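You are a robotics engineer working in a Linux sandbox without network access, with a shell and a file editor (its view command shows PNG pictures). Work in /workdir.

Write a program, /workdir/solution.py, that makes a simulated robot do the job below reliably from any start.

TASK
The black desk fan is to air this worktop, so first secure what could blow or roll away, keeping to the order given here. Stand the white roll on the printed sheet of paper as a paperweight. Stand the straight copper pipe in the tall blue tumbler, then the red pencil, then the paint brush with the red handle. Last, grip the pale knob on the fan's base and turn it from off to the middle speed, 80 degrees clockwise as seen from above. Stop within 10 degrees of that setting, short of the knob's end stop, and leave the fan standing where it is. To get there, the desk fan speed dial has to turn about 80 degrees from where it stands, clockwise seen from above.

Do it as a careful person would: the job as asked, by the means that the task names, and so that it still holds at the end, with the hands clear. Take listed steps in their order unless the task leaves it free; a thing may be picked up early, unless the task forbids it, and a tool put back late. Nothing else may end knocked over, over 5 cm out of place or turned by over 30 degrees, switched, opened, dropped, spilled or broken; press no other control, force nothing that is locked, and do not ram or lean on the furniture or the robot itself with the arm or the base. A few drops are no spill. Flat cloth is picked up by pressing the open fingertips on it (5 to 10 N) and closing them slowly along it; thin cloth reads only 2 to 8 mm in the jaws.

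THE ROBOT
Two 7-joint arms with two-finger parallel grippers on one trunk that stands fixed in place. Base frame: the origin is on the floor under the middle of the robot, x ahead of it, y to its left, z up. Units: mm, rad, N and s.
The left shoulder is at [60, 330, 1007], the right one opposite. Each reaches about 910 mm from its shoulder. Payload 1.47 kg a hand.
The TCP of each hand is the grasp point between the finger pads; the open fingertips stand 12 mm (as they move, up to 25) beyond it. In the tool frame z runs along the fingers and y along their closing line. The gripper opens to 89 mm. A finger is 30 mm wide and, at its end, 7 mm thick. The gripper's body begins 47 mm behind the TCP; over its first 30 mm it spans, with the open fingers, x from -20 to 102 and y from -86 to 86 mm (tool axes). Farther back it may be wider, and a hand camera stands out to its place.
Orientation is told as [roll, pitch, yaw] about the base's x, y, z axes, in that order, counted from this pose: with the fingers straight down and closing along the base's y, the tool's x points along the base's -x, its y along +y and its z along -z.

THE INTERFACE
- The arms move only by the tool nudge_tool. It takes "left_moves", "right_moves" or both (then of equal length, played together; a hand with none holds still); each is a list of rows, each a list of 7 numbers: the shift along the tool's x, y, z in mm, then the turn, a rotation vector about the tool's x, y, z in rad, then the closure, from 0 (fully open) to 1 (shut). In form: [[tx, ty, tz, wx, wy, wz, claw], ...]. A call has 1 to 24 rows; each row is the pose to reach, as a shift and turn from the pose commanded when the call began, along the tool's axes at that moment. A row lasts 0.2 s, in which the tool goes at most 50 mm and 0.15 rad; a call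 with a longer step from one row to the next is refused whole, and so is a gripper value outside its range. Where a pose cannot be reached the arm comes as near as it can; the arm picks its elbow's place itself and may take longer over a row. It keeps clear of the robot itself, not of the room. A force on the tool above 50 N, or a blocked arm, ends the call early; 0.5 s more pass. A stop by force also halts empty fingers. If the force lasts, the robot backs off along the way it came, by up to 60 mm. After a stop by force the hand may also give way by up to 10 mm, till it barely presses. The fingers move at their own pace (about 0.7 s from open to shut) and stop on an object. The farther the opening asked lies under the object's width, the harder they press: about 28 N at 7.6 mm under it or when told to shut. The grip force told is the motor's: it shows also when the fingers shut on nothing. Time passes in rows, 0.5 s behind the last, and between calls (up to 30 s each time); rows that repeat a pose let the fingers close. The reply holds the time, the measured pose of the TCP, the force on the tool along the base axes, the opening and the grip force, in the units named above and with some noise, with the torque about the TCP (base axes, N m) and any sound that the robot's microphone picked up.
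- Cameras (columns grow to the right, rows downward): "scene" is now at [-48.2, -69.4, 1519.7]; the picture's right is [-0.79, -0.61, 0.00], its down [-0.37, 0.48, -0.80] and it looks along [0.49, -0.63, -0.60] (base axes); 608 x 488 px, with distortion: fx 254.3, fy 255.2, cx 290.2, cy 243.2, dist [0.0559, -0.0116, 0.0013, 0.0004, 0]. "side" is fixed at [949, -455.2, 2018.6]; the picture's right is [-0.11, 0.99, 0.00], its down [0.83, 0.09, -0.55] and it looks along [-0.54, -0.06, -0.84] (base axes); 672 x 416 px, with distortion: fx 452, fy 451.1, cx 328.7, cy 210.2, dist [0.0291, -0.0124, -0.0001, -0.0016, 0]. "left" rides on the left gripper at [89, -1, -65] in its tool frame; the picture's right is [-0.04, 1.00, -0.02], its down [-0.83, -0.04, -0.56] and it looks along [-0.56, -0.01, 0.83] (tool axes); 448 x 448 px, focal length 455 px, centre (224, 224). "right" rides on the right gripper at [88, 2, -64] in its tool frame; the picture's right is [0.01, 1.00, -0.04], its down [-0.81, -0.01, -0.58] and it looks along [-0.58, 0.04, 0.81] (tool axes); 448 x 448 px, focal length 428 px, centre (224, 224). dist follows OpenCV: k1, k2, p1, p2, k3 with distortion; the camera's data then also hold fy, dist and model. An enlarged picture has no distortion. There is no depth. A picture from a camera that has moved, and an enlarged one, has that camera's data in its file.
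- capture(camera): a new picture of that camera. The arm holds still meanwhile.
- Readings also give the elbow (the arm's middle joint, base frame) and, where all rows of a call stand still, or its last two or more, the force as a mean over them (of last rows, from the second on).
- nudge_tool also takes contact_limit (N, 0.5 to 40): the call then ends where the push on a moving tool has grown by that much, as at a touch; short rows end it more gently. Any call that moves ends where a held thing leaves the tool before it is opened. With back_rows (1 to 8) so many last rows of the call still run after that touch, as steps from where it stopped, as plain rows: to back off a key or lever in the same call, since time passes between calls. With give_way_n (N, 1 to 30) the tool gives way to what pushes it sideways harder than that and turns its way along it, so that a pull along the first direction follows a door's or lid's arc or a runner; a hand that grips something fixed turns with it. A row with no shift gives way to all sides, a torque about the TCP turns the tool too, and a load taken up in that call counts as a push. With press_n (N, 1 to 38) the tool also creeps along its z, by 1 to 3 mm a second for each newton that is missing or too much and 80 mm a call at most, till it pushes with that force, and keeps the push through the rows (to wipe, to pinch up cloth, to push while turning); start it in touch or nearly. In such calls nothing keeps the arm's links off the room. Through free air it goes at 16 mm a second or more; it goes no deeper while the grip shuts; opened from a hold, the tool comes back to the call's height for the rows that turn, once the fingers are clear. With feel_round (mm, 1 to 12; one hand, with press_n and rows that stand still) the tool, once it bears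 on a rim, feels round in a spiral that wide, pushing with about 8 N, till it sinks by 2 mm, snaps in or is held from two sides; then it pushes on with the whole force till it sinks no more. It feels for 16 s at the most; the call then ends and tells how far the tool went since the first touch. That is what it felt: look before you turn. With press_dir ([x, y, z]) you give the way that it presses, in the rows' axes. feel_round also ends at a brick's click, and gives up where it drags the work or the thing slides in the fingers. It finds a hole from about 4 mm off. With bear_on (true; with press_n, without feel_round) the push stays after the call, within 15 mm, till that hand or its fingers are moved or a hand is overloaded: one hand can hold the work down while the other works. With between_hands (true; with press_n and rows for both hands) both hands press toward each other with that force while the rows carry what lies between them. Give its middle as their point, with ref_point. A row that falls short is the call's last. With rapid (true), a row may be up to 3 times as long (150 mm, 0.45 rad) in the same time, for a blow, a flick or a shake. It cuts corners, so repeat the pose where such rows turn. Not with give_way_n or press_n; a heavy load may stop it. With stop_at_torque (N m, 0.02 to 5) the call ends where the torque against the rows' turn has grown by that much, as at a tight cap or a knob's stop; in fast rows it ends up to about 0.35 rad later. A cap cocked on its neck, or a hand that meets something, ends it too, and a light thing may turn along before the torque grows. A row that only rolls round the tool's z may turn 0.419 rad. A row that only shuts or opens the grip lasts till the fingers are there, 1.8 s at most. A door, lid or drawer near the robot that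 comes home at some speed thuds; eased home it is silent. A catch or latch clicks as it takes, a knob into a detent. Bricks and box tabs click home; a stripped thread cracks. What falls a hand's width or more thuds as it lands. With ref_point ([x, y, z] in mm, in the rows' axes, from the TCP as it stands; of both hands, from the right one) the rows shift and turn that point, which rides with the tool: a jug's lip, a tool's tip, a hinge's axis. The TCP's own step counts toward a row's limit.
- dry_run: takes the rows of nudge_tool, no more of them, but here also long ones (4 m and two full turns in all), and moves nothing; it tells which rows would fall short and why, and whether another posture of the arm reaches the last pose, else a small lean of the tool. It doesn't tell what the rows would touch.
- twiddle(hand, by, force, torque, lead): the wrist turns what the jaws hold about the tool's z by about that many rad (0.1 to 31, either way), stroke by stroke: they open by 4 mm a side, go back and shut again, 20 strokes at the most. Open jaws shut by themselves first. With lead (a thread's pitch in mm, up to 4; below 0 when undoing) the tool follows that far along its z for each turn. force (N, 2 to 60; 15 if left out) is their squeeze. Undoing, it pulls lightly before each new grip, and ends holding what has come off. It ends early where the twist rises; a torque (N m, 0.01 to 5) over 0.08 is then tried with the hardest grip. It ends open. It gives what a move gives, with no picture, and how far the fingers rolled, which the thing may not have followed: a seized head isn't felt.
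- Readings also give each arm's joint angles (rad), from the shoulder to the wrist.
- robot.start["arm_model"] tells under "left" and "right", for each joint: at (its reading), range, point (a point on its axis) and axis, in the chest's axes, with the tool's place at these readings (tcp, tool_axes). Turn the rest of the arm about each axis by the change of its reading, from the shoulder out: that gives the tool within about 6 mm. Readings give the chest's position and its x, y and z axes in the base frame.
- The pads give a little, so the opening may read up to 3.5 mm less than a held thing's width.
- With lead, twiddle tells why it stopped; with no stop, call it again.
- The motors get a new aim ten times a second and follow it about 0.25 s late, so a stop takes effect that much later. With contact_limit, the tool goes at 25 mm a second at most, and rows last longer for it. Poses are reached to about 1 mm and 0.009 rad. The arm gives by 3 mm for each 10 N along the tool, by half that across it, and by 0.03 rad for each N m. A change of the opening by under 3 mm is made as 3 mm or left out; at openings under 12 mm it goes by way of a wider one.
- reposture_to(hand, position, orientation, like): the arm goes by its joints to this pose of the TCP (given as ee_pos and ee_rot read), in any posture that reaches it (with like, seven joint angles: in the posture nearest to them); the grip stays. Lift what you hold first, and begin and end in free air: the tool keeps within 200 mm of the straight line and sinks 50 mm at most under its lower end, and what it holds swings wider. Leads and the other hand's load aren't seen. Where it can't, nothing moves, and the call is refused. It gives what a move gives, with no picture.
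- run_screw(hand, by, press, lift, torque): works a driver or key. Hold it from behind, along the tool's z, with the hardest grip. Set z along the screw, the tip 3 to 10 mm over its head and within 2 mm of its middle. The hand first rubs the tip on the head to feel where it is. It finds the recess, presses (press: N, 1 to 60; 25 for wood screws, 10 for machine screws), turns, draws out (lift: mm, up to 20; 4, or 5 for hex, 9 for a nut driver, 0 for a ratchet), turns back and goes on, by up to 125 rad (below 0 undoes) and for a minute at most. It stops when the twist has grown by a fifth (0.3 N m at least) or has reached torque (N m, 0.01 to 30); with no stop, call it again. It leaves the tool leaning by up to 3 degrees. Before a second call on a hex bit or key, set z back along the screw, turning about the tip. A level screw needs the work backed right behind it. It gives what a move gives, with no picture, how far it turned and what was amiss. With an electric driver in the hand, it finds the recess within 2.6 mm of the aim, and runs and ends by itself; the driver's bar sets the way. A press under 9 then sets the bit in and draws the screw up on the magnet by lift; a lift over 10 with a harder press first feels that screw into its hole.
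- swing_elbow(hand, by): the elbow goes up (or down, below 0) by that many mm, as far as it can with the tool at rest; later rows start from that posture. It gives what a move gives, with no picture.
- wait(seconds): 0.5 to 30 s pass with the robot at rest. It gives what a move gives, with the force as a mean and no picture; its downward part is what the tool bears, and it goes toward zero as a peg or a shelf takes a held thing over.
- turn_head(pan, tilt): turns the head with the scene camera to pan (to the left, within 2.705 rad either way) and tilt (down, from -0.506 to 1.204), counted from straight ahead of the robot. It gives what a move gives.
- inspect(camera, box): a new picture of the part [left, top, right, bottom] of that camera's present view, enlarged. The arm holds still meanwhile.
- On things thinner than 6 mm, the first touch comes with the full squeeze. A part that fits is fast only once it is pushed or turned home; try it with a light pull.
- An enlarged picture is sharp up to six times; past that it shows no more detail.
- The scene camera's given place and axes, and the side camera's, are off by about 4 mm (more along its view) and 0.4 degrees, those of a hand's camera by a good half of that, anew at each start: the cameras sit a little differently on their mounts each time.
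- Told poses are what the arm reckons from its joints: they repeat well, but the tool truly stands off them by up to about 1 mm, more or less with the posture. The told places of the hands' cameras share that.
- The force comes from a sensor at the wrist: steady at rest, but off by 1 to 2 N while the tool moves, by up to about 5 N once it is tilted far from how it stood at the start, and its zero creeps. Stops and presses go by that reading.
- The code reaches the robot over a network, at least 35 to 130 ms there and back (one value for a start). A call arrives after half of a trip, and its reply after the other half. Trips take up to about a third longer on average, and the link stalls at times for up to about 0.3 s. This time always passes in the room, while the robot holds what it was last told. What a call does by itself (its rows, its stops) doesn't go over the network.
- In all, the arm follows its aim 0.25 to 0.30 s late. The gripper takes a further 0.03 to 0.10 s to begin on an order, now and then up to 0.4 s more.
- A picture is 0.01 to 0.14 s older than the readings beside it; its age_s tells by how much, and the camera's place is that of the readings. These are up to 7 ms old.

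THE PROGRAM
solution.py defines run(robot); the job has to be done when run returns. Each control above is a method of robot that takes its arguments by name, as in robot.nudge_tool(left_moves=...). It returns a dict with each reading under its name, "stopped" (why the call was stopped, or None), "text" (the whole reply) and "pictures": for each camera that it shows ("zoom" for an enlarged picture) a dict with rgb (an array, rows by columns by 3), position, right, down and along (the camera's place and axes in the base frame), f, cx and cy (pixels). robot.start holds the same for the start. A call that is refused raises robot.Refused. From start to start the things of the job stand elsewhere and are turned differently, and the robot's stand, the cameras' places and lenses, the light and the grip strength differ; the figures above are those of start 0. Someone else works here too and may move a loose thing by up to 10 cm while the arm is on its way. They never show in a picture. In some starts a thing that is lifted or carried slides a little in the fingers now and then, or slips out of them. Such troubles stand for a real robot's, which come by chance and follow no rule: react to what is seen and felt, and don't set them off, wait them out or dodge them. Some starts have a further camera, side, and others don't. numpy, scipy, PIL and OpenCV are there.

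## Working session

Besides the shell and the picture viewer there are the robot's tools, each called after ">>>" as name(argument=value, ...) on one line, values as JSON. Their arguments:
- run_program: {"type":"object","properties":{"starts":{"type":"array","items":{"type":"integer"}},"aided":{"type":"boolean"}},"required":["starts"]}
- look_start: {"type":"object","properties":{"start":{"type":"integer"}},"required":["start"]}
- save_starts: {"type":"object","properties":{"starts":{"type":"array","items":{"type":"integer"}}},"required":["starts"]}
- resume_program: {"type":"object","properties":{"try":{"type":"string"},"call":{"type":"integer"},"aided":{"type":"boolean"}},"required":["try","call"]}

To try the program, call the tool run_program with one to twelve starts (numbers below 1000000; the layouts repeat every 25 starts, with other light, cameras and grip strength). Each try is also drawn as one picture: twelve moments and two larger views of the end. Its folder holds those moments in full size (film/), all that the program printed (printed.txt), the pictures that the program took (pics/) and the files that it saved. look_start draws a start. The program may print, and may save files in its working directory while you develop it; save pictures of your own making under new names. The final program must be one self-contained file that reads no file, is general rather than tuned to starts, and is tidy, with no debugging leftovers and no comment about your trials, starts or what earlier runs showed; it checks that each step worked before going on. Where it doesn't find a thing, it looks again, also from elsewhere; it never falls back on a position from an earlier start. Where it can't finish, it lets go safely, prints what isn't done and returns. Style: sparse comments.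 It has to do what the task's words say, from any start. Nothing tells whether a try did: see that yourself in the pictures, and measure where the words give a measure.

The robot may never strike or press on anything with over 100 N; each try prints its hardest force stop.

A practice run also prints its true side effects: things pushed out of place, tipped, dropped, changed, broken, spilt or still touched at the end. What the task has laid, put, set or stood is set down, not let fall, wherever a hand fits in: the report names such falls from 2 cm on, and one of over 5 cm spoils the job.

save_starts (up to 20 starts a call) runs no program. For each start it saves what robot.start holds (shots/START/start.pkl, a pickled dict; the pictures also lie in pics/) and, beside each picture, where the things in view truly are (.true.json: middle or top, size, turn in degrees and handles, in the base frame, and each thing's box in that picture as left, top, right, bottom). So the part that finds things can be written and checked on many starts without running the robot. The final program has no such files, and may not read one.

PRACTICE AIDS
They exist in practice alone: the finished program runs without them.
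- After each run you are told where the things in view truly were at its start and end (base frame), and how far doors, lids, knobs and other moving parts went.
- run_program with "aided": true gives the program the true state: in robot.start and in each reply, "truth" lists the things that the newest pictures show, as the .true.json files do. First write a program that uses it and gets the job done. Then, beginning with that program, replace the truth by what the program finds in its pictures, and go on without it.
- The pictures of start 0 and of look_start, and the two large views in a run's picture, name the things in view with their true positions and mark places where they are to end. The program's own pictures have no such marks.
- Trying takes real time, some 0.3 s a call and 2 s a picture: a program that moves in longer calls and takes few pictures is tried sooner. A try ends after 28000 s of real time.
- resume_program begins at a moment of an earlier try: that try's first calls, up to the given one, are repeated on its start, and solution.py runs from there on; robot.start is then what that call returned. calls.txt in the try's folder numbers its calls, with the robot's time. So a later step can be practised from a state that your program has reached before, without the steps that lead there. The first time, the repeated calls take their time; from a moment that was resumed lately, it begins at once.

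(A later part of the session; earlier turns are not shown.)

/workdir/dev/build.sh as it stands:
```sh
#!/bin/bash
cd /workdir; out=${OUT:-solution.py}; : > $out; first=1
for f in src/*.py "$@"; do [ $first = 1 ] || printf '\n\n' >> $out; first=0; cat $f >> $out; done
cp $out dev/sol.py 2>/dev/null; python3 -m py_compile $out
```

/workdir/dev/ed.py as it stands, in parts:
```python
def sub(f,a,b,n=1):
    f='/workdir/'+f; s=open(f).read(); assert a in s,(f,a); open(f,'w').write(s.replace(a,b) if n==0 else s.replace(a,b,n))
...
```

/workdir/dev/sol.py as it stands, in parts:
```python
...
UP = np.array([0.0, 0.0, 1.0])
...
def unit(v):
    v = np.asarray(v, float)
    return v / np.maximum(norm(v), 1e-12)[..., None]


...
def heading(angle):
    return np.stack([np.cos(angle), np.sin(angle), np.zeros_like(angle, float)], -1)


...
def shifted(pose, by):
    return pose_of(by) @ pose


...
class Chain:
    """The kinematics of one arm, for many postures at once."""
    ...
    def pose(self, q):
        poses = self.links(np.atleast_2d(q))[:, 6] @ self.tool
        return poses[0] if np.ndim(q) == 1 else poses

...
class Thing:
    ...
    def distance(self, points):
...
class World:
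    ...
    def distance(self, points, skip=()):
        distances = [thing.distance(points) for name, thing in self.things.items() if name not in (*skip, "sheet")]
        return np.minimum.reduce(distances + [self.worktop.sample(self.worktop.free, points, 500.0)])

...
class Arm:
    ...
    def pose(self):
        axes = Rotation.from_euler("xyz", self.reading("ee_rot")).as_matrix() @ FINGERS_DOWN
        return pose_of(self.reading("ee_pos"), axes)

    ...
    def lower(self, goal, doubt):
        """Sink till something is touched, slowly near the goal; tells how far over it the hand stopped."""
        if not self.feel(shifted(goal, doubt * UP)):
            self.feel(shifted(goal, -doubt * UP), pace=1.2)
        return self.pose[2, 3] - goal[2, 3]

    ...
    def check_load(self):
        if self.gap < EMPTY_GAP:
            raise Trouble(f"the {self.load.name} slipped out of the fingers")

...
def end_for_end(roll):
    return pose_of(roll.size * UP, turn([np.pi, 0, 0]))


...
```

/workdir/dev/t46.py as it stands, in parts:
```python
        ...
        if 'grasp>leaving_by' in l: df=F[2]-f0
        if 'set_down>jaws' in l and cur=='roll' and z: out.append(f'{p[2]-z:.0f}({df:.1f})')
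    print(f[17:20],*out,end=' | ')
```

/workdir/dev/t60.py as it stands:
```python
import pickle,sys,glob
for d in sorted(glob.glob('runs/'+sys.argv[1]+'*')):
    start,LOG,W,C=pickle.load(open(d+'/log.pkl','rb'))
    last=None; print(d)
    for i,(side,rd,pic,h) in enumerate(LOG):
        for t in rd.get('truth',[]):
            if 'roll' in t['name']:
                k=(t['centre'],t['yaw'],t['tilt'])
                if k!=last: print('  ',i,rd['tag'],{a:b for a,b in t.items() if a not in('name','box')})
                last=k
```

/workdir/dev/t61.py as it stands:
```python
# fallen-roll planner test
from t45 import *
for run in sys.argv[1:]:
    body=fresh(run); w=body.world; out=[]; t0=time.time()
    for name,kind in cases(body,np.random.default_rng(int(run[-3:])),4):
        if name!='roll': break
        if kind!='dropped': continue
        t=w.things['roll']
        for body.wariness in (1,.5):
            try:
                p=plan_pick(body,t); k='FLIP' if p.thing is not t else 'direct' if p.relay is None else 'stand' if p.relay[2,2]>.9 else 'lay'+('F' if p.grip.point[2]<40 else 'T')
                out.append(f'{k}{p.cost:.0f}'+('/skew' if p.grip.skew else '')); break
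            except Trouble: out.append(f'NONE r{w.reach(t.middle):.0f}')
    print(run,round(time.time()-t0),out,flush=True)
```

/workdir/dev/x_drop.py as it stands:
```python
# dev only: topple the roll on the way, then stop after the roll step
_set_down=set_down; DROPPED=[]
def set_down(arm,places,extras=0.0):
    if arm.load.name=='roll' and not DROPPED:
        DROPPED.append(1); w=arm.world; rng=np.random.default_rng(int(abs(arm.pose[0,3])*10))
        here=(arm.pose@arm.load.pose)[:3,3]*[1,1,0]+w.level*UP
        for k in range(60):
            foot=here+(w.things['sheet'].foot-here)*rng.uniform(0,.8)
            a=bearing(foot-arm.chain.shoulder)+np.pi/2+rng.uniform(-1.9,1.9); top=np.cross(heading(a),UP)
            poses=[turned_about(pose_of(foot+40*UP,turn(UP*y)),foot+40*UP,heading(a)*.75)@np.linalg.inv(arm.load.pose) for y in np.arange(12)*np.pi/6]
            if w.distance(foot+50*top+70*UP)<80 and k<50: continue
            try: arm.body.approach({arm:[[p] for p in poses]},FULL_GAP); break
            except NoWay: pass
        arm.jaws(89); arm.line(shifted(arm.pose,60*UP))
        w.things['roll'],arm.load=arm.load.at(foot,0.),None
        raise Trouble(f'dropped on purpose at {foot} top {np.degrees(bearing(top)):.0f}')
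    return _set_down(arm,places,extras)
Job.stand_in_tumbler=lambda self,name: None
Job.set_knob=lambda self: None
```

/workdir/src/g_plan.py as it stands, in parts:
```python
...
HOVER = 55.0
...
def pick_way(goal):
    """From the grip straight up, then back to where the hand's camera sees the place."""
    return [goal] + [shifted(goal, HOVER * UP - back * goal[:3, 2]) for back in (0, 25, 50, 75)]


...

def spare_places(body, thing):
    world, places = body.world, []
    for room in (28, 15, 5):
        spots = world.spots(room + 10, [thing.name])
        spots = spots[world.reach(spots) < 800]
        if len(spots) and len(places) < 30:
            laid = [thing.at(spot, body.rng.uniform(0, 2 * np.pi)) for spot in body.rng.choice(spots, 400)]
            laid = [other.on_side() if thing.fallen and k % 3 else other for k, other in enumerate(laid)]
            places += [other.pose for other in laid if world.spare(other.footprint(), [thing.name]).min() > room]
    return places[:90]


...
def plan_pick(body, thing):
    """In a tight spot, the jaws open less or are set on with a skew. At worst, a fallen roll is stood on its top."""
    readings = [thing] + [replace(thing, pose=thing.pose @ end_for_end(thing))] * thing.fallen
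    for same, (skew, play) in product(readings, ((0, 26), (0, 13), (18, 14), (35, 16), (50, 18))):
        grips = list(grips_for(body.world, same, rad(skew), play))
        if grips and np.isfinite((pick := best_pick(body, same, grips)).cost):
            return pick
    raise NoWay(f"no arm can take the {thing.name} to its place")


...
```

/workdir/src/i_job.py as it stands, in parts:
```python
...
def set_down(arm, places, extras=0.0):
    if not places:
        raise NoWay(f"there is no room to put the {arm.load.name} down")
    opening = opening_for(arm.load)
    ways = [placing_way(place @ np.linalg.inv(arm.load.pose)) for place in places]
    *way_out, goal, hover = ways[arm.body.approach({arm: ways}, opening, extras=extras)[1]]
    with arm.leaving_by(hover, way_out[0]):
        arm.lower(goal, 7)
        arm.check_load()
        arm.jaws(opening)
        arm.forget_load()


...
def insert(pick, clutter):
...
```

```bash
cd /workdir && python3 - <<'E'
import glob,re
n=0;bad=[]
for f in sorted(glob.glob('runs/0[34]*/log.txt')):
    L=open(f).read().split('\n')
    for i,l in enumerate(L):
        if 'set_down>jaws' in l and 'lower>feel' in L[i-1]:
            n+=1
            if 'STOP' not in L[i-1]: bad.append((f[5:17],re.search(r' g (\S+)',L[i-1])[1]))
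print(n,bad)
import sys; sys.path.insert(0,'dev')
from ed import sub
sub('src/i_job.py','''        arm.lower(goal, 7)
        arm.check_load()
''','''        if arm.lower(goal, 7) < -6 and arm.load.name == "roll":
            # It has not touched down, so its foot has swung into line with the fingers.
            arm.load = replace(arm.load, pose=end_for_end(arm.load))
        arm.check_load()
''')
sub('dev/x_drop.py','heading(a)*.75','heading(a)*1.05')
sub('dev/x_drop.py','rng.uniform(-1.9,1.9)','rng.uniform(-1.4,1.4)')
E
dev/build.sh dev/x_drop.py dev/x_log.py
```

```text
87 [('044_start508', '70.3')]
```

>>> run_program(starts=[501,503,504,505,506,508,510], aided=true)

```text
start 501: the program ran to its end; ended at 506 s after 339 calls; force stops 0; side effects: none; picture: runs/045_start501/film.png
truly, at the start (base frame, mm): masking film roll middle [593.0, 777.0, 983.0], turned 106.0 degrees; delivery note middle [783.0, 496.0, 934.0], its own corners [[652.0, 522.0, 933.0], [715.0, 382.0, 933.0], [914.0, 471.0, 934.0], [851.0, 611.0, 933.0]], 100% lying open; copper pipe offcut middle [311.0, 577.0, 941.0], turned -156.0 degrees; tall tumbler middle [563.0, 253.0, 1027.0], turned -137.0 degrees; carpenters pencil middle [450.0, 435.0, 937.0], turned 83.0 degrees; paint brush middle [609.0, 646.0, 942.0], turned -136.0 degrees; desk fan speed dial middle [811.0, 71.0, 982.0], turned to 0.0 degrees (shut 0.0, open 120.0); drink shaker lid middle [291.0, 736.0, 1142.0], turned -138.0 degrees
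truly, at the end (base frame, mm): masking film roll middle [781.0, 496.0, 983.0], turned -172.0 degrees; delivery note middle [786.0, 504.0, 934.0], its own corners [[656.0, 532.0, 933.0], [715.0, 390.0, 933.0], [916.0, 475.0, 934.0], [856.0, 617.0, 933.0]], 100% lying open; copper pipe offcut middle [311.0, 577.0, 941.0], turned -156.0 degrees; tall tumbler middle [563.0, 253.0, 1027.0], turned -137.0 degrees; carpenters pencil middle [450.0, 435.0, 937.0], turned 83.0 degrees; paint brush middle [609.0, 646.0, 942.0], turned -136.0 degrees; desk fan speed dial middle [811.0, 71.0, 982.0], turned to 0.0 degrees (shut 0.0, open 120.0)
truly, parts that move: desk fan speed dial turns from 0 (shut) to 120 (open) degrees: 0 at the start, 0 to 0 on the way, 0 at the end; desk fan vanes turns from 0 (shut) to 180 (open) degrees: 0 at the start, 0 to 0 on the way, 0 at the end; shallow glass cupboard door turns from 0 (shut) to 100 (open) degrees: 0 at the start, 0 to 0 on the way, 0 at the end

start 503: the program ran to its end; ended at 626 s after 408 calls; force stops 0; side effects: tape roll tipped; tape roll on the floor; tape roll lies mostly off the cloth; picture: runs/045_start503/film.png
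truly, at the start (base frame, mm): masking film roll middle [827.0, 254.0, 907.0], turned 51.0 degrees; delivery note middle [808.0, -92.0, 860.0], its own corners [[734.0, 6.0, 860.0], [690.0, -129.0, 860.0], [882.0, -191.0, 860.0], [926.0, -56.0, 860.0]], 100% lying open; copper pipe offcut middle [570.0, 186.0, 867.0], turned 5.0 degrees; tall tumbler middle [537.0, 96.0, 946.0], turned -163.0 degrees; carpenters pencil middle [488.0, -63.0, 863.0], turned 150.0 degrees; paint brush middle [780.0, 118.0, 868.0], turned -178.0 degrees; desk fan speed dial middle [567.0, -385.0, 905.0], turned to 0.0 degrees (shut 0.0, open 120.0); desk fan vanes middle [594.0, -381.0, 1115.0], turned to 0.0 degrees (shut 0.0, open 180.0)
truly, at the end (base frame, mm): masking film roll middle [2971.0, 242.0, 30.0], turned 13.0 degrees; delivery note middle [808.0, -92.0, 860.0], its own corners [[734.0, 6.0, 860.0], [690.0, -129.0, 860.0], [882.0, -191.0, 860.0], [926.0, -56.0, 860.0]], 100% lying open; copper pipe offcut middle [570.0, 186.0, 867.0], turned 5.0 degrees; tall tumbler middle [537.0, 96.0, 946.0], turned -163.0 degrees; carpenters pencil middle [488.0, -63.0, 863.0], turned 150.0 degrees; paint brush middle [780.0, 118.0, 868.0], turned -178.0 degrees; desk fan speed dial middle [567.0, -385.0, 905.0], turned to 0.0 degrees (shut 0.0, open 120.0)
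truly, parts that move: desk fan speed dial turns from 0 (shut) to 120 (open) degrees: 0 at the start, 0 to 0 on the way, 0 at the end; desk fan vanes turns from 0 (shut) to 180 (open) degrees: 0 at the start, 0 to 0 on the way, 0 at the end; shallow glass cupboard door turns from 0 (shut) to 100 (open) degrees: 0 at the start, 0 to 0 on the way, 0 at the end; shallow china cupboard door turns from 0 (shut) to 100 (open) degrees: 0 at the start, 0 to 0 on the way, 0 at the end
Stopped because the roll is nowhere to be seen. Not done: stand the roll on the sheet, stand the pipe in the tumbler, stand the pencil in the tumbler, stand the brush in the tumbler, turn the knob to the middle speed.

start 504: the program ran to its end; ended at 422 s after 292 calls; force stops 0; side effects: none; picture: runs/045_start504/film.png
truly, at the start (base frame, mm): masking film roll middle [871.0, -252.0, 882.0], turned 5.0 degrees; delivery note middle [875.0, -578.0, 838.0], its own corners [[818.0, -473.0, 838.0], [756.0, -596.0, 838.0], [931.0, -684.0, 838.0], [993.0, -560.0, 838.0]], 100% lying open; copper pipe offcut middle [652.0, -345.0, 844.0], turned -63.0 degrees; tall tumbler middle [674.0, -633.0, 921.0], turned 89.0 degrees; carpenters pencil middle [601.0, -456.0, 841.0], turned -109.0 degrees; paint brush middle [890.0, -358.0, 845.0], turned 171.0 degrees; desk fan speed dial middle [602.0, -852.0, 882.0], turned to 0.0 degrees (shut 0.0, open 120.0)
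truly, at the end (base frame, mm): masking film roll middle [874.0, -578.0, 882.0], turned -159.0 degrees; delivery note middle [887.0, -578.0, 838.0], its own corners [[834.0, -471.0, 838.0], [769.0, -593.0, 838.0], [941.0, -685.0, 838.0], [1006.0, -564.0, 838.0]], 100% lying open; copper pipe offcut middle [652.0, -345.0, 844.0], turned -63.0 degrees; tall tumbler middle [674.0, -633.0, 921.0], turned 89.0 degrees; carpenters pencil middle [601.0, -456.0, 841.0], turned -109.0 degrees; paint brush middle [890.0, -360.0, 845.0], turned 171.0 degrees; desk fan speed dial middle [602.0, -852.0, 882.0], turned to 0.0 degrees (shut 0.0, open 120.0)
truly, parts that move: desk fan speed dial turns from 0 (shut) to 120 (open) degrees: 0 at the start, 0 to 0 on the way, 0 at the end; desk fan vanes turns from 0 (shut) to 180 (open) degrees: 0 at the start, 0 to 0 on the way, 0 at the end; shallow glass cupboard door turns from 0 (shut) to 100 (open) degrees: 0 at the start, 0 to 0 on the way, 0 at the end; outer curved door turns from 0 (shut) to 80 (open) degrees: 15.3 at the start, 15.3 to 15.3 on the way, 15.3 at the end

start 505: the program ran to its end; ended at 420 s after 275 calls; force stops 0; side effects: none; picture: runs/045_start505/film.png
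truly, at the start (base frame, mm): masking film roll middle [710.0, 886.0, 922.0], turned 78.0 degrees; delivery note middle [766.0, 554.0, 875.0], its own corners [[687.0, 649.0, 875.0], [650.0, 511.0, 875.0], [845.0, 459.0, 875.0], [882.0, 597.0, 875.0]], 100% lying open; copper pipe offcut middle [535.0, 650.0, 882.0], turned -68.0 degrees; tall tumbler middle [543.0, 512.0, 962.0], turned -176.0 degrees; carpenters pencil middle [442.0, 690.0, 878.0], turned 129.0 degrees; paint brush middle [728.0, 763.0, 883.0], turned -175.0 degrees; desk fan speed dial middle [563.0, 217.0, 921.0], turned to 0.0 degrees (shut 0.0, open 120.0); desk fan vanes middle [585.0, 234.0, 1130.0], turned to 0.0 degrees (shut 0.0, open 180.0)
truly, at the end (base frame, mm): masking film roll middle [766.0, 554.0, 922.0], turned -79.0 degrees; delivery note middle [766.0, 554.0, 875.0], its own corners [[686.0, 649.0, 875.0], [650.0, 511.0, 875.0], [845.0, 460.0, 875.0], [882.0, 597.0, 875.0]], 100% lying open; copper pipe offcut middle [535.0, 650.0, 882.0], turned -68.0 degrees; tall tumbler middle [543.0, 512.0, 962.0], turned -176.0 degrees; carpenters pencil middle [442.0, 690.0, 878.0], turned 129.0 degrees; paint brush middle [728.0, 763.0, 883.0], turned -175.0 degrees; desk fan speed dial middle [563.0, 217.0, 921.0], turned to 0.0 degrees (shut 0.0, open 120.0)
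truly, parts that move: desk fan speed dial turns from 0 (shut) to 120 (open) degrees: 0 at the start, 0 to 0 on the way, 0 at the end; desk fan vanes turns from 0 (shut) to 180 (open) degrees: 0 at the start, 0 to 0 on the way, 0 at the end; outer curved door turns from 0 (shut) to 80 (open) degrees: 0 at the start, 0 to 0 on the way, 0 at the end; shallow china cupboard door turns from 0 (shut) to 100 (open) degrees: 0 at the start, 0 to 0 on the way, 0 at the end

start 506: the program ran to its end; ended at 341 s after 237 calls; force stops 0; side effects: none; picture: runs/045_start506/film.png
truly, at the start (base frame, mm): masking film roll middle [692.0, -634.0, 970.0], turned -61.0 degrees; delivery note middle [447.0, -887.0, 922.0], its own corners [[481.0, -759.0, 922.0], [338.0, -813.0, 922.0], [413.0, -1015.0, 922.0], [556.0, -962.0, 922.0]], 100% lying open; copper pipe offcut middle [397.0, -577.0, 929.0], turned -53.0 degrees; tall tumbler middle [260.0, -686.0, 1015.0], turned 4.0 degrees; carpenters pencil middle [428.0, -453.0, 926.0], turned 7.0 degrees; paint brush middle [604.0, -694.0, 931.0], turned -43.0 degrees; desk fan speed dial middle [96.0, -872.0, 971.0], turned to 0.0 degrees (shut 0.0, open 120.0); drink shaker lid middle [655.0, -469.0, 1125.0], turned 141.0 degrees
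truly, at the end (base frame, mm): masking film roll middle [445.0, -886.0, 971.0], turned 114.0 degrees; delivery note middle [447.0, -887.0, 922.0], its own corners [[480.0, -759.0, 922.0], [338.0, -812.0, 922.0], [413.0, -1015.0, 922.0], [556.0, -962.0, 922.0]], 100% lying open; copper pipe offcut middle [397.0, -577.0, 929.0], turned -53.0 degrees; tall tumbler middle [260.0, -686.0, 1015.0], turned 4.0 degrees; carpenters pencil middle [428.0, -453.0, 926.0], turned 7.0 degrees; paint brush middle [604.0, -694.0, 931.0], turned -43.0 degrees; desk fan speed dial middle [96.0, -872.0, 971.0], turned to 0.0 degrees (shut 0.0, open 120.0)
truly, parts that move: desk fan speed dial turns from 0 (shut) to 120 (open) degrees: 0 at the start, 0 to 0 on the way, 0 at the end; desk fan vanes turns from 0 (shut) to 180 (open) degrees: 0 at the start, 0 to 0 on the way, 0 at the end; shallow glass cupboard door turns from 0 (shut) to 100 (open) degrees: 18.2 at the start, 18.2 to 18.2 on the way, 18.2 at the end

start 508: the program ran to its end; ended at 849 s after 449 calls; force stops 0; side effects: tape roll tipped; tape roll lies mostly off the cloth; picture: runs/045_start508/film.png
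truly, at the start (base frame, mm): masking film roll middle [768.0, 848.0, 944.0], turned -151.0 degrees; delivery note middle [778.0, 519.0, 897.0], its own corners [[697.0, 619.0, 897.0], [657.0, 476.0, 897.0], [859.0, 419.0, 897.0], [899.0, 561.0, 897.0]], 100% lying open; copper pipe offcut middle [674.0, 634.0, 904.0], turned 11.0 degrees; tall tumbler middle [540.0, 832.0, 987.0], turned -95.0 degrees; carpenters pencil middle [477.0, 877.0, 900.0], turned 87.0 degrees; paint brush middle [740.0, 739.0, 905.0], turned -176.0 degrees; desk fan speed dial middle [539.0, 193.0, 944.0], turned to 0.0 degrees (shut 0.0, open 120.0); desk fan vanes middle [565.0, 204.0, 1162.0], turned to 0.0 degrees (shut 0.0, open 180.0); desk fan middle [604.0, 220.0, 1096.0], turned -68.0 degrees
truly, at the end (base frame, mm): masking film roll middle [868.0, 719.0, 935.0], turned -18.0 degrees; delivery note middle [778.0, 519.0, 897.0], its own corners [[697.0, 619.0, 897.0], [657.0, 476.0, 897.0], [859.0, 419.0, 897.0], [899.0, 561.0, 897.0]], 100% lying open; copper pipe offcut middle [674.0, 634.0, 904.0], turned 11.0 degrees; tall tumbler middle [540.0, 832.0, 987.0], turned -95.0 degrees; carpenters pencil middle [477.0, 877.0, 900.0], turned 87.0 degrees; paint brush middle [740.0, 739.0, 905.0], turned -176.0 degrees; desk fan speed dial middle [539.0, 193.0, 944.0], turned to 0.0 degrees (shut 0.0, open 120.0)
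truly, parts that move: desk fan speed dial turns from 0 (shut) to 120 (open) degrees: 0 at the start, 0 to 0 on the way, 0 at the end; desk fan vanes turns from 0 (shut) to 180 (open) degrees: 0 at the start, 0 to 0 on the way, 0 at the end; shallow glass cupboard door turns from 0 (shut) to 100 (open) degrees: 19.7 at the start, 19.7 to 19.7 on the way, 19.7 at the end
Stopped because no arm can take the roll to its place. Not done: stand the roll on the sheet, stand the pipe in the tumbler, stand the pencil in the tumbler, stand the brush in the tumbler, turn the knob to the middle speed.

start 510: the program ran to its end; ended at 380 s after 271 calls; force stops 0; side effects: none; picture: runs/045_start510/film.png
truly, at the start (base frame, mm): masking film roll middle [507.0, 798.0, 992.0], turned -46.0 degrees; delivery note middle [713.0, 507.0, 944.0], its own corners [[582.0, 541.0, 943.0], [637.0, 395.0, 943.0], [844.0, 473.0, 944.0], [789.0, 619.0, 943.0]], 100% lying open; copper pipe offcut middle [285.0, 579.0, 951.0], turned 61.0 degrees; tall tumbler middle [440.0, 396.0, 1038.0], turned 162.0 degrees; carpenters pencil middle [284.0, 446.0, 947.0], turned 141.0 degrees; paint brush middle [546.0, 669.0, 952.0], turned -139.0 degrees; desk fan speed dial middle [701.0, 107.0, 993.0], turned to 0.0 degrees (shut 0.0, open 120.0); drink shaker lid middle [323.0, 759.0, 1141.0], turned 136.0 degrees; drink shaker middle [323.0, 759.0, 1027.0], turned 136.0 degrees
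truly, at the end (base frame, mm): masking film roll middle [713.0, 506.0, 992.0], turned 126.0 degrees; delivery note middle [712.0, 506.0, 944.0], its own corners [[581.0, 539.0, 943.0], [637.0, 393.0, 943.0], [844.0, 473.0, 944.0], [788.0, 618.0, 944.0]], 100% lying open; copper pipe offcut middle [285.0, 579.0, 951.0], turned 61.0 degrees; tall tumbler middle [440.0, 396.0, 1038.0], turned 162.0 degrees; carpenters pencil middle [284.0, 446.0, 947.0], turned 141.0 degrees; paint brush middle [546.0, 669.0, 952.0], turned -139.0 degrees; desk fan speed dial middle [701.0, 107.0, 993.0], turned to 0.0 degrees (shut 0.0, open 120.0)
truly, parts that move: desk fan speed dial turns from 0 (shut) to 120 (open) degrees: 0 at the start, 0 to 0 on the way, 0 at the end; desk fan vanes turns from 0 (shut) to 180 (open) degrees: 0 at the start, 0 to 0 on the way, 0 at the end; shallow glass cupboard door turns from 0 (shut) to 100 (open) degrees: 0 at the start, 0 to 0 on the way, 0 at the end
```

```bash
cd /workdir; dev/build.sh; for d in runs/045*; do echo "## $d"; grep "LYING\|TROUBLE\|plan_pick" $d/log.txt | sed 1d | sed 's/== //; s/\[.roll.\] //; s/yaw -\?[0-9]* \[[^]]*\]//; s/skew 0.0 open 89//; s/cpu.*//; s/TROUBLE Trouble//' | cut -c1-80 | awk '!(/^find/ && p){print} {p=/^find/}' | head -9; done; for s in 503 508; do python3 dev/t60.py 045_start$s | sed "s/'size[^]]*\], //; s/, 'foot_top.*//" | head -8; done
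```

```text
## runs/045_start501
 the roll is no longer where it was seen 
plan_pick [] left tilt 40 u along 0 74  cost 0.5  
 dropped on purpose at [711.7 565.2 933.4] top -49 
find [804.6 616.7 969.9]  LYING top -52 
plan_pick [] left tilt 105 u along 0 24  cost 7.6 RELAY 
 a finger met the roll 
find [841.9 646.3 970.1]  LYING top -51 
plan_pick [] left tilt 135 d along 0 24 skew 0.3 open 89 cost 10.9 RELAY 
 the roll is no longer where it was seen 
## runs/045_start503
 dropped on purpose at [824.5 218.4 860. ] top -85 
TROUBLE Missing the roll is nowhere to be seen 
## runs/045_start504
 the arm was stopped: stopped (right hand): the held thing left the tool; the co
find [ 860.  -374.2  868.5]  LYING top -100 
plan_pick [] right tilt 75 u along 0 67  cost 2.9  
find [ 907.2 -638.5  869.2]  LYING top 119 
 the roll does not stand on the sheet 
find [ 906.2 -638.8  869.2]  LYING top 118 
plan_pick [] right tilt 45 u along 0 64  cost 2.9  
## runs/045_start505
 dropped on purpose at [750.4 644.6 875.2] top -45 
find [856.6 667.3 909.6]  LYING top -54 
plan_pick [] left tilt 150 u along 0 24 skew 0.9 open 89 cost 38.7 RELAY 
find [436.8 777.8 909.7]  LYING top -41 
plan_pick [] left tilt 45 u along 0 69  cost 3.3  
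## runs/045_start506
 dropped on purpose at [ 509.8 -820.3  922.9] top 27 
find [ 507.  -793.4  958.5]  LYING top 19 
plan_pick [] right tilt 75 u along 0 71  cost 2.4  
 the roll is no longer where it was seen 
find [ 507.7 -794.   958.7]  LYING top 19 
plan_pick [] right tilt 75 u along 0 71  cost 2.4  
## runs/045_start508
 dropped on purpose at [773.9 665.6 896.6] top 92 
find [855.9 676.8 931.4]  LYING top 73 
!! plan_pick [] NoWay no arm can take the roll to its place
TROUBLE NoWay no arm can take the roll to its place 
find [856.1 675.3 931.5]  LYING top 73 
!! plan_pick [] NoWay no arm can take the roll to its place
TROUBLE NoWay no arm can take the roll to its place 
find [854.6 674.7 931.7]  LYING top 72 
!! plan_pick [] NoWay no arm can take the roll to its place
## runs/045_start510
 dropped on purpose at [658.1 585.2 943.5] top -40 
find [720.4 637.2 979.4]  LYING top -35 
plan_pick [] left tilt 90 u along 0 73  cost 4.8  
runs/045_start503
   0  survey_triple {'centre': [827.0, 254.0, 907.0], 'yaw': 51.0, 'tilt': 0
   27 roll find {'centre': [3032.0, 259.0, 30.0], 'yaw': 10.0, 'tilt': 90
   28 roll find {'centre': [2971.0, 242.0, 30.0], 'yaw': 13.0, 'tilt': 90
runs/045_start508
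   0  survey_triple {'centre': [768.0, 848.0, 944.0], 'yaw': -151.0, 'tilt': 0
   21 roll find {'centre': [868.0, 719.0, 935.0], 'yaw': -18.0, 'tilt': 95
```

```bash
cd /workdir && for r in 045_start504 045_start506 045_start510 044_start500; do echo "## $r"; n=$(grep -n "plan_pick.*tilt \(75\|90\)" runs/$r/log.txt | tail -1 | cut -d: -f1); sed -n "$n,\$p" runs/$r/log.txt | awk '/grasp>jaws/{p=1} p{print} /set_down>jaws/{exit}' | grep "^  " | sed 's/swing>reposture//; s/set_down>set_down/sd/; s/take>//; s/F \[[^]]*\]//' | cut -c1-110; done; grep -n "plan_pick\|TROUBLE" runs/022*/log.txt runs/021*/log.txt | grep -v "on purpose" | sed 's/.log.txt:[0-9]*//; s/runs.//; s/== plan_pick ..//; s/along.*cost//' | cut -c1-80 | awk '{k=$1; if(c[k]++<5) print}' | tr '\n' ';'
```

```text
## 045_start504
  179 t254.4 nudge r grasp>jaws [ 843.8 -434.9  875.9]  M [0.02, 0.16, 0.02] g 65.1  
  180 t255.8 nudge r grasp>leaving_by [ 843.5 -435.   928.3]  M [0.0, 0.09, -0.01] g 66.0  
  181 t257.8 repos r sd> [ 889.6 -410.6  979.3]  M [0.04, 0.15, 0.03] g 65.1  
  182 t259.9 repos r sd> [ 866.9 -486.7  973.6]  M [0.09, 0.19, -0.03] g 65.1  
  183 t261.1 repos r sd> [ 838.1 -576.4  991.6]  M [0.15, 0.16, -0.06] g 65.1  
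  184 t262.4 repos r sd> [ 841.6 -591.3  981.7]  M [0.14, 0.09, -0.05] g 65.1  
  185 t263.6 repos r sd> [ 852.6 -592.9  974.1]  M [0.13, 0.08, -0.08] g 65.1  
  186 t265.5 repos r sd> [ 871.4 -574.9  959.9]  M [0.15, 0.09, -0.04] g 65.1  
  187 t268.1 nudge r sd>lower>feel [ 872.1 -575.6  912.2]  M [0.18, 0.12, -0.05] g 65.1  
  188 t271.3 nudge r sd>lower>feel [ 871.4 -575.   897.2]  M [0.16, 0.1, -0.05] g 65.1  
  189 t272.6 nudge r sd>jaws [ 871.5 -574.7  897.1]  M [0.16, 0.1, -0.06] g 88.9  
## 045_start506
  210 t296.3 nudge r grasp>jaws [ 576.4 -768.   963.3]  M [0.01, 0.02, 0.0] g 71.2  
  211 t297.8 nudge r grasp>leaving_by [ 576.1 -767.8 1017.8]  M [0.04, -0.06, 0.02] g 71.2  
  212 t300.1 repos r sd> [ 563.1 -771.6 1041.7]  M [0.01, -0.05, 0.02] g 71.2  
  213 t301.7 repos r sd> [ 560.  -772.5 1072.5]  M [-0.03, -0.01, 0.02] g 71.2  
  214 t303.1 repos r sd> [ 522.8 -816.2 1070. ]  M [0.01, -0.03, 0.0] g 71.2  
  215 t304.5 repos r sd> [ 485.7 -852.4 1065.3]  M [0.0, -0.02, 0.0] g 71.2  
  216 t305.9 repos r sd> [ 446.5 -882.3 1049.6]  M [-0.04, -0.01, 0.03] g 71.2  
  217 t308.6 nudge r sd>lower>feel [ 446.1 -881.1 1001.9]  M [0.03, -0.04, 0.03] g 71.2  
  218 t311.1 nudge r sd>lower>feel [ 446.2 -881.2  996.8]  M [0.0, -0.06, 0.04] g 71.2 STOP stopped in row 9 (
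  219 t312.6 nudge r sd>jaws [ 446.2 -881.3  995.9]  M [0.0, -0.02, 0.01] g 88.8  
## 045_start510
  227 t317.7 nudge l grasp>jaws [778.6 595.6 984.1]  M [0.01, 0.08, -0.02] g 72.0  
  228 t319.1 nudge l grasp>leaving_by [ 778.8  593.6 1038. ]  M [-0.05, -0.03, 0.01] g 72.0  
   CAUTION 0.8 2
  229 t321.2 repos l sd> [ 724.1  644.4 1055.2]  M [-0.07, 0.01, 0.05] g 72.0  
  230 t322.5 repos l sd> [ 647.2  700.8 1085.6]  M [-0.04, 0.0, 0.03] g 72.0  
  231 t323.9 repos l sd> [ 532.   753.9 1133.2]  M [-0.08, 0.03, 0.02] g 72.0  
  232 t325.5 repos l sd> [ 575.7  730.4 1131. ]  M [-0.11, -0.01, 0.0] g 72.0  
  233 t327.0 repos l sd> [ 613.9  700.4 1130.9]  M [-0.06, -0.02, -0.05] g 72.0  
  234 t328.4 repos l sd> [ 644.4  668.5 1129.5]  M [-0.05, 0.01, -0.01] g 72.0  
  235 t329.7 repos l sd> [ 667.6  637.6 1125. ]  M [-0.02, 0.0, -0.06] g 72.0  
  236 t330.9 repos l sd> [ 683.2  610.  1119. ]  M [-0.04, 0.0, -0.01] g 72.0  
  237 t332.1 repos l sd> [ 696.2  580.7 1110.8]  M [-0.03, 0.0, 0.0] g 72.0  
  238 t333.2 repos l sd> [ 705.4  550.3 1097.7]  M [0.04, -0.01, -0.02] g 72.0  
  239 t334.4 repos l sd> [ 710.5  524.8 1085.2]  M [0.03, -0.02, 0.02] g 72.0  
  240 t335.5 repos l sd> [ 710.8  501.3 1071.5]  M [0.06, -0.03, 0.01] g 72.0  
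  241 t338.1 nudge l sd>lower>feel [ 711.1  501.4 1023.2]  M [0.04, -0.04, 0.03] g 72.0  
  242 t340.9 nudge l sd>lower>feel [ 712.1  502.  1016.1]  M [0.03, 0.03, -0.02] g 72.0 STOP stopped in row 11
  243 t342.3 nudge l sd>jaws [ 711.8  501.9 1015.7]  M [0.04, -0.02, 0.01] g 88.8  
## 044_start500
  144 t244.4 nudge r grasp>jaws [ 356.3 -922.1  918.1]  M [-0.1, -0.06, -0.03] g 77.6  
  145 t245.8 nudge r grasp>leaving_by [ 355.  -921.8  969.4]  M [-0.03, 0.02, -0.01] g 76.3  
  146 t247.1 repos r sd> [ 372.9 -933.8  984.5]  M [-0.05, 0.06, -0.03] g 76.3  
  147 t248.2 repos r sd> [ 406.5 -943.3 1013.2]  M [0.03, 0.02, -0.02] g 76.3  
  148 t249.4 repos r sd> [ 399.4 -958.9 1020.2]  M [-0.08, 0.1, -0.06] g 76.3  
  149 t250.7 repos r sd> [ 402.4 -976.1 1035.2]  M [-0.07, 0.02, 0.01] g 76.0  
  150 t252.5 repos r sd> [ 403.2 -998.  1033.9]  M [-0.1, 0.08, -0.09] g 75.6  
  151 t253.7 repos r sd> [  411.6 -1011.7  1032.4]  M [-0.1, 0.07, -0.07] g 75.2  
  152 t254.9 repos r sd> [  427.3 -1020.2  1027.8]  M [-0.08, 0.05, -0.06] g 75.2  
  153 t256.1 repos r sd> [  448.9 -1021.7  1019. ]  M [-0.04, 0.05, -0.11] g 75.2  
  154 t258.0 repos r sd> [  475.1 -1013.5  1002.2]  M [-0.05, 0.04, -0.08] g 73.6  
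  155 t260.4 nudge r sd>lower>feel [  475.7 -1014.3   973.1]  M [-0.04, 0.05, -0.08] g 73.6 STOP stopped in ro
  156 t262.0 nudge r sd>jaws [  475.6 -1013.9   973.1]  M [-0.02, 0.04, -0.1] g 88.7  
022_start305: left tilt 60 d  1.9  cpu1;022_start305: left tilt 75 u  5.5  cpu5;022_start308: left tilt 60 u  1.8  cpu1;022_start308: left tilt 40 u  0.5  cpu1;022_start311: left tilt 40 u  0.6  cpu1;022_start311:TROUBLE Trouble the roll is no longer where it was seen;022_start311: left tilt 60 u  1.6  cpu1;022_start311: left tilt 40 u  0.6  cpu1;022_start313: right tilt 40 u  4.0  cpu3;022_start313: right tilt 20 u  0.7  cpu1;022_start316: left tilt 20 u  0.3  cpu2;022_start316: left tilt 90 u  5.4  cpu13;022_start316:TROUBLE Trouble a finger met the roll;022_start316: left tilt 60 d  2.2  cpu4;022_start316:TROUBLE Trouble the arm was stopped: stopped (left hand): the held ;022_start316: left tilt 20 d  0.2  cpu2;022_start318: left tilt 20 d  0.2  cpu1;022_start318: left tilt 60 d  1.2  cpu4;022_start318:TROUBLE Trouble a finger met the roll;022_start318: left tilt 60 d  1.1  cpu3;022_start318:TROUBLE Trouble a finger met the roll;022_start318: left tilt 60 d  1.2  cpu3;021_start300: right tilt 60 u  0.9  cpu1;021_start300:TROUBLE Trouble the hand was stopped: it fell short;021_start300: right tilt 60 d  0.9  cpu4;021_start303: left tilt 40 u  4.9 RELAY cpu3;021_start303: left tilt 75 u  4.2  cpu6;021_start305: left tilt 60 u  1.6  cpu1;021_start305: left tilt 20 u  0.7  cpu1;021_start305:TROUBLE Trouble the roll is no longer where it was seen;021_start305: left tilt 20 u  0.7  cpu1;021_start305:TROUBLE Trouble the jaws did not close on the roll as they should;021_start305: left tilt 20 u  0.7  cpu1;021_start305:TROUBLE Trouble the jaws did not close on the roll as they should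;021_start305: left tilt 20 u  0.7  cpu1;021_start305:TROUBLE Trouble the jaws did not close on the roll as they should;021_start305:TROUBLE Missing the roll is nowhere to be seen;021_start308: left tilt 60 u  1.8  cpu1;021_start308:TROUBLE Missing the roll is nowhere to be seen;021_start314: left tilt 80 u  2.5  cpu1;021_start314:TROUBLE Trouble the roll is no longer where it was seen;021_start314: left tilt 80 u  2.5  cpu1;021_start314:TROUBLE Missing the roll is nowhere to be seen;021_start318: left tilt 20 d  0.2  cpu1;021_start318:TROUBLE Missing the roll is nowhere to be seen;021_start319: left tilt 20 d  4.7 RELAY cpu3;021_start319:TROUBLE Trouble the roll is no longer where it was seen;021_start319: left tilt 20 u  4.7 RELAY cpu2;021_start319: left tilt 60 u  5.4 RELAY cpu9;021_start319: right tilt 20 u  0.7  cpu2;021_start322: right tilt 60 d  1.0  cpu1;021_start322: right tilt 60 d  0.8  cpu3;
```

```bash
cd /workdir/dev && python3 - <<'E'
from sol import *
import pickle,glob,re
for f in sorted(glob.glob('../runs/0[234]*/log.txt')):
    L=open(f).read().split('\n')
    if not any('LYING' in l for l in L): continue
    D=pickle.load(open(f[:-3]+'pkl','rb'))
    if len(D)<4: continue
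    C={c[0]:c for c in D[3]}; lying=False; out=[]
    for l in L:
        if "== find ['roll']" in l: lying='LYING' in l
        if lying and 'grasp>feel' in l:
            n=int(l.split()[0]); s='left' if l.split()[3]=='l' else 'right'
            P=Chain(D[0],s).pose(np.array(C[n][2][s][0]))
            out.append(f"slope {np.degrees(np.arcsin(abs(P[2,1]))):.0f} {'MET' if 'STOP' in l else 'ok'}")
    if out: print(f[8:20],out)
E
```

```text
021_start300 ['slope 10 ok']
021_start303 ['slope 30 ok']
021_start319 ['slope 20 ok']
021_start322 ['slope 10 ok']
022_start305 ['slope 1 ok']
022_start316 ['slope 40 MET', 'slope 33 ok']
022_start318 ['slope 28 MET', 'slope 29 MET', 'slope 27 ok']
036_start413 ['slope 30 ok']
042_start502 ['slope 30 MET']
042_start507 ['slope 0 ok']
043_start507 ['slope 0 ok']
044_start500 ['slope 20 ok']
044_start508 ['slope 30 ok', 'slope 0 ok', 'slope 0 ok']
045_start501 ['slope 30 MET', 'slope 30 ok', 'slope 0 ok']
045_start504 ['slope 30 ok', 'slope 20 ok']
045_start505 ['slope 0 ok', 'slope 0 ok']
045_start506 ['slope 20 ok']
045_start510 ['slope 30 ok']
```

```bash
cd /workdir && python3 - <<'E'
import sys; sys.path.insert(0,'dev')
from ed import sub
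sub('src/g_plan.py','''    """From the grip straight up, then back to where the hand's camera sees the place."""
    return [goal] + [shifted(goal, HOVER * UP - back * goal[:3, 2]) for back in (0, 25, 50, 75)]
''','''    """From the grip up along the pads, then back to where the hand's camera sees the place."""
    up = unit(UP - goal[2, 1] * goal[:3, 1])
    return [goal] + [shifted(goal, HOVER * up - back * goal[:3, 2]) for back in (0, 25, 50, 75)]
''')
sub('src/g_plan.py','''    readings = [thing] + [replace(thing, pose=thing.pose @ end_for_end(thing))] * thing.fallen
    for same, (skew, play) in product(readings, (''','''    either_way = [thing] + [replace(thing, pose=thing.pose @ end_for_end(thing))] * thing.fallen
    for same, (skew, play) in product(either_way, (''')
sub('src/g_plan.py','''def spare_places(body, thing):
''','''def spare_places(body, thing):
    """Poses in which the thing can be put down; in some of them a fallen roll stays on its side."""
''')
# harness: keep the closing line level at the drop, as in a real carry
sub('dev/x_drop.py',"            if w.distance(","            poses=[p for p in poses if abs(p[2,1])<.23]\n            if w.distance(")
sub('dev/x_drop.py','np.arange(12)*np.pi/6','np.arange(72)*np.pi/36')
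sub('dev/x_drop.py','<.23','<.05')
sub('dev/x_drop.py','rng.uniform(-1.4,1.4)','rng.uniform(-2,2)')
E
dev/build.sh; cd dev; timeout 570 ./par.sh t61.py $(ls ../runs | grep '^03[89]') | cut -d' ' -f3- | tr -d "[]',0-9" | tr ' ' '\n' | sort | uniq -c; cd ..; dev/build.sh dev/x_drop.py dev/x_log.py
```

```text
     69 direct
      3 direct/skew
     22 layF
      1 layF/skew
      1 layT
```

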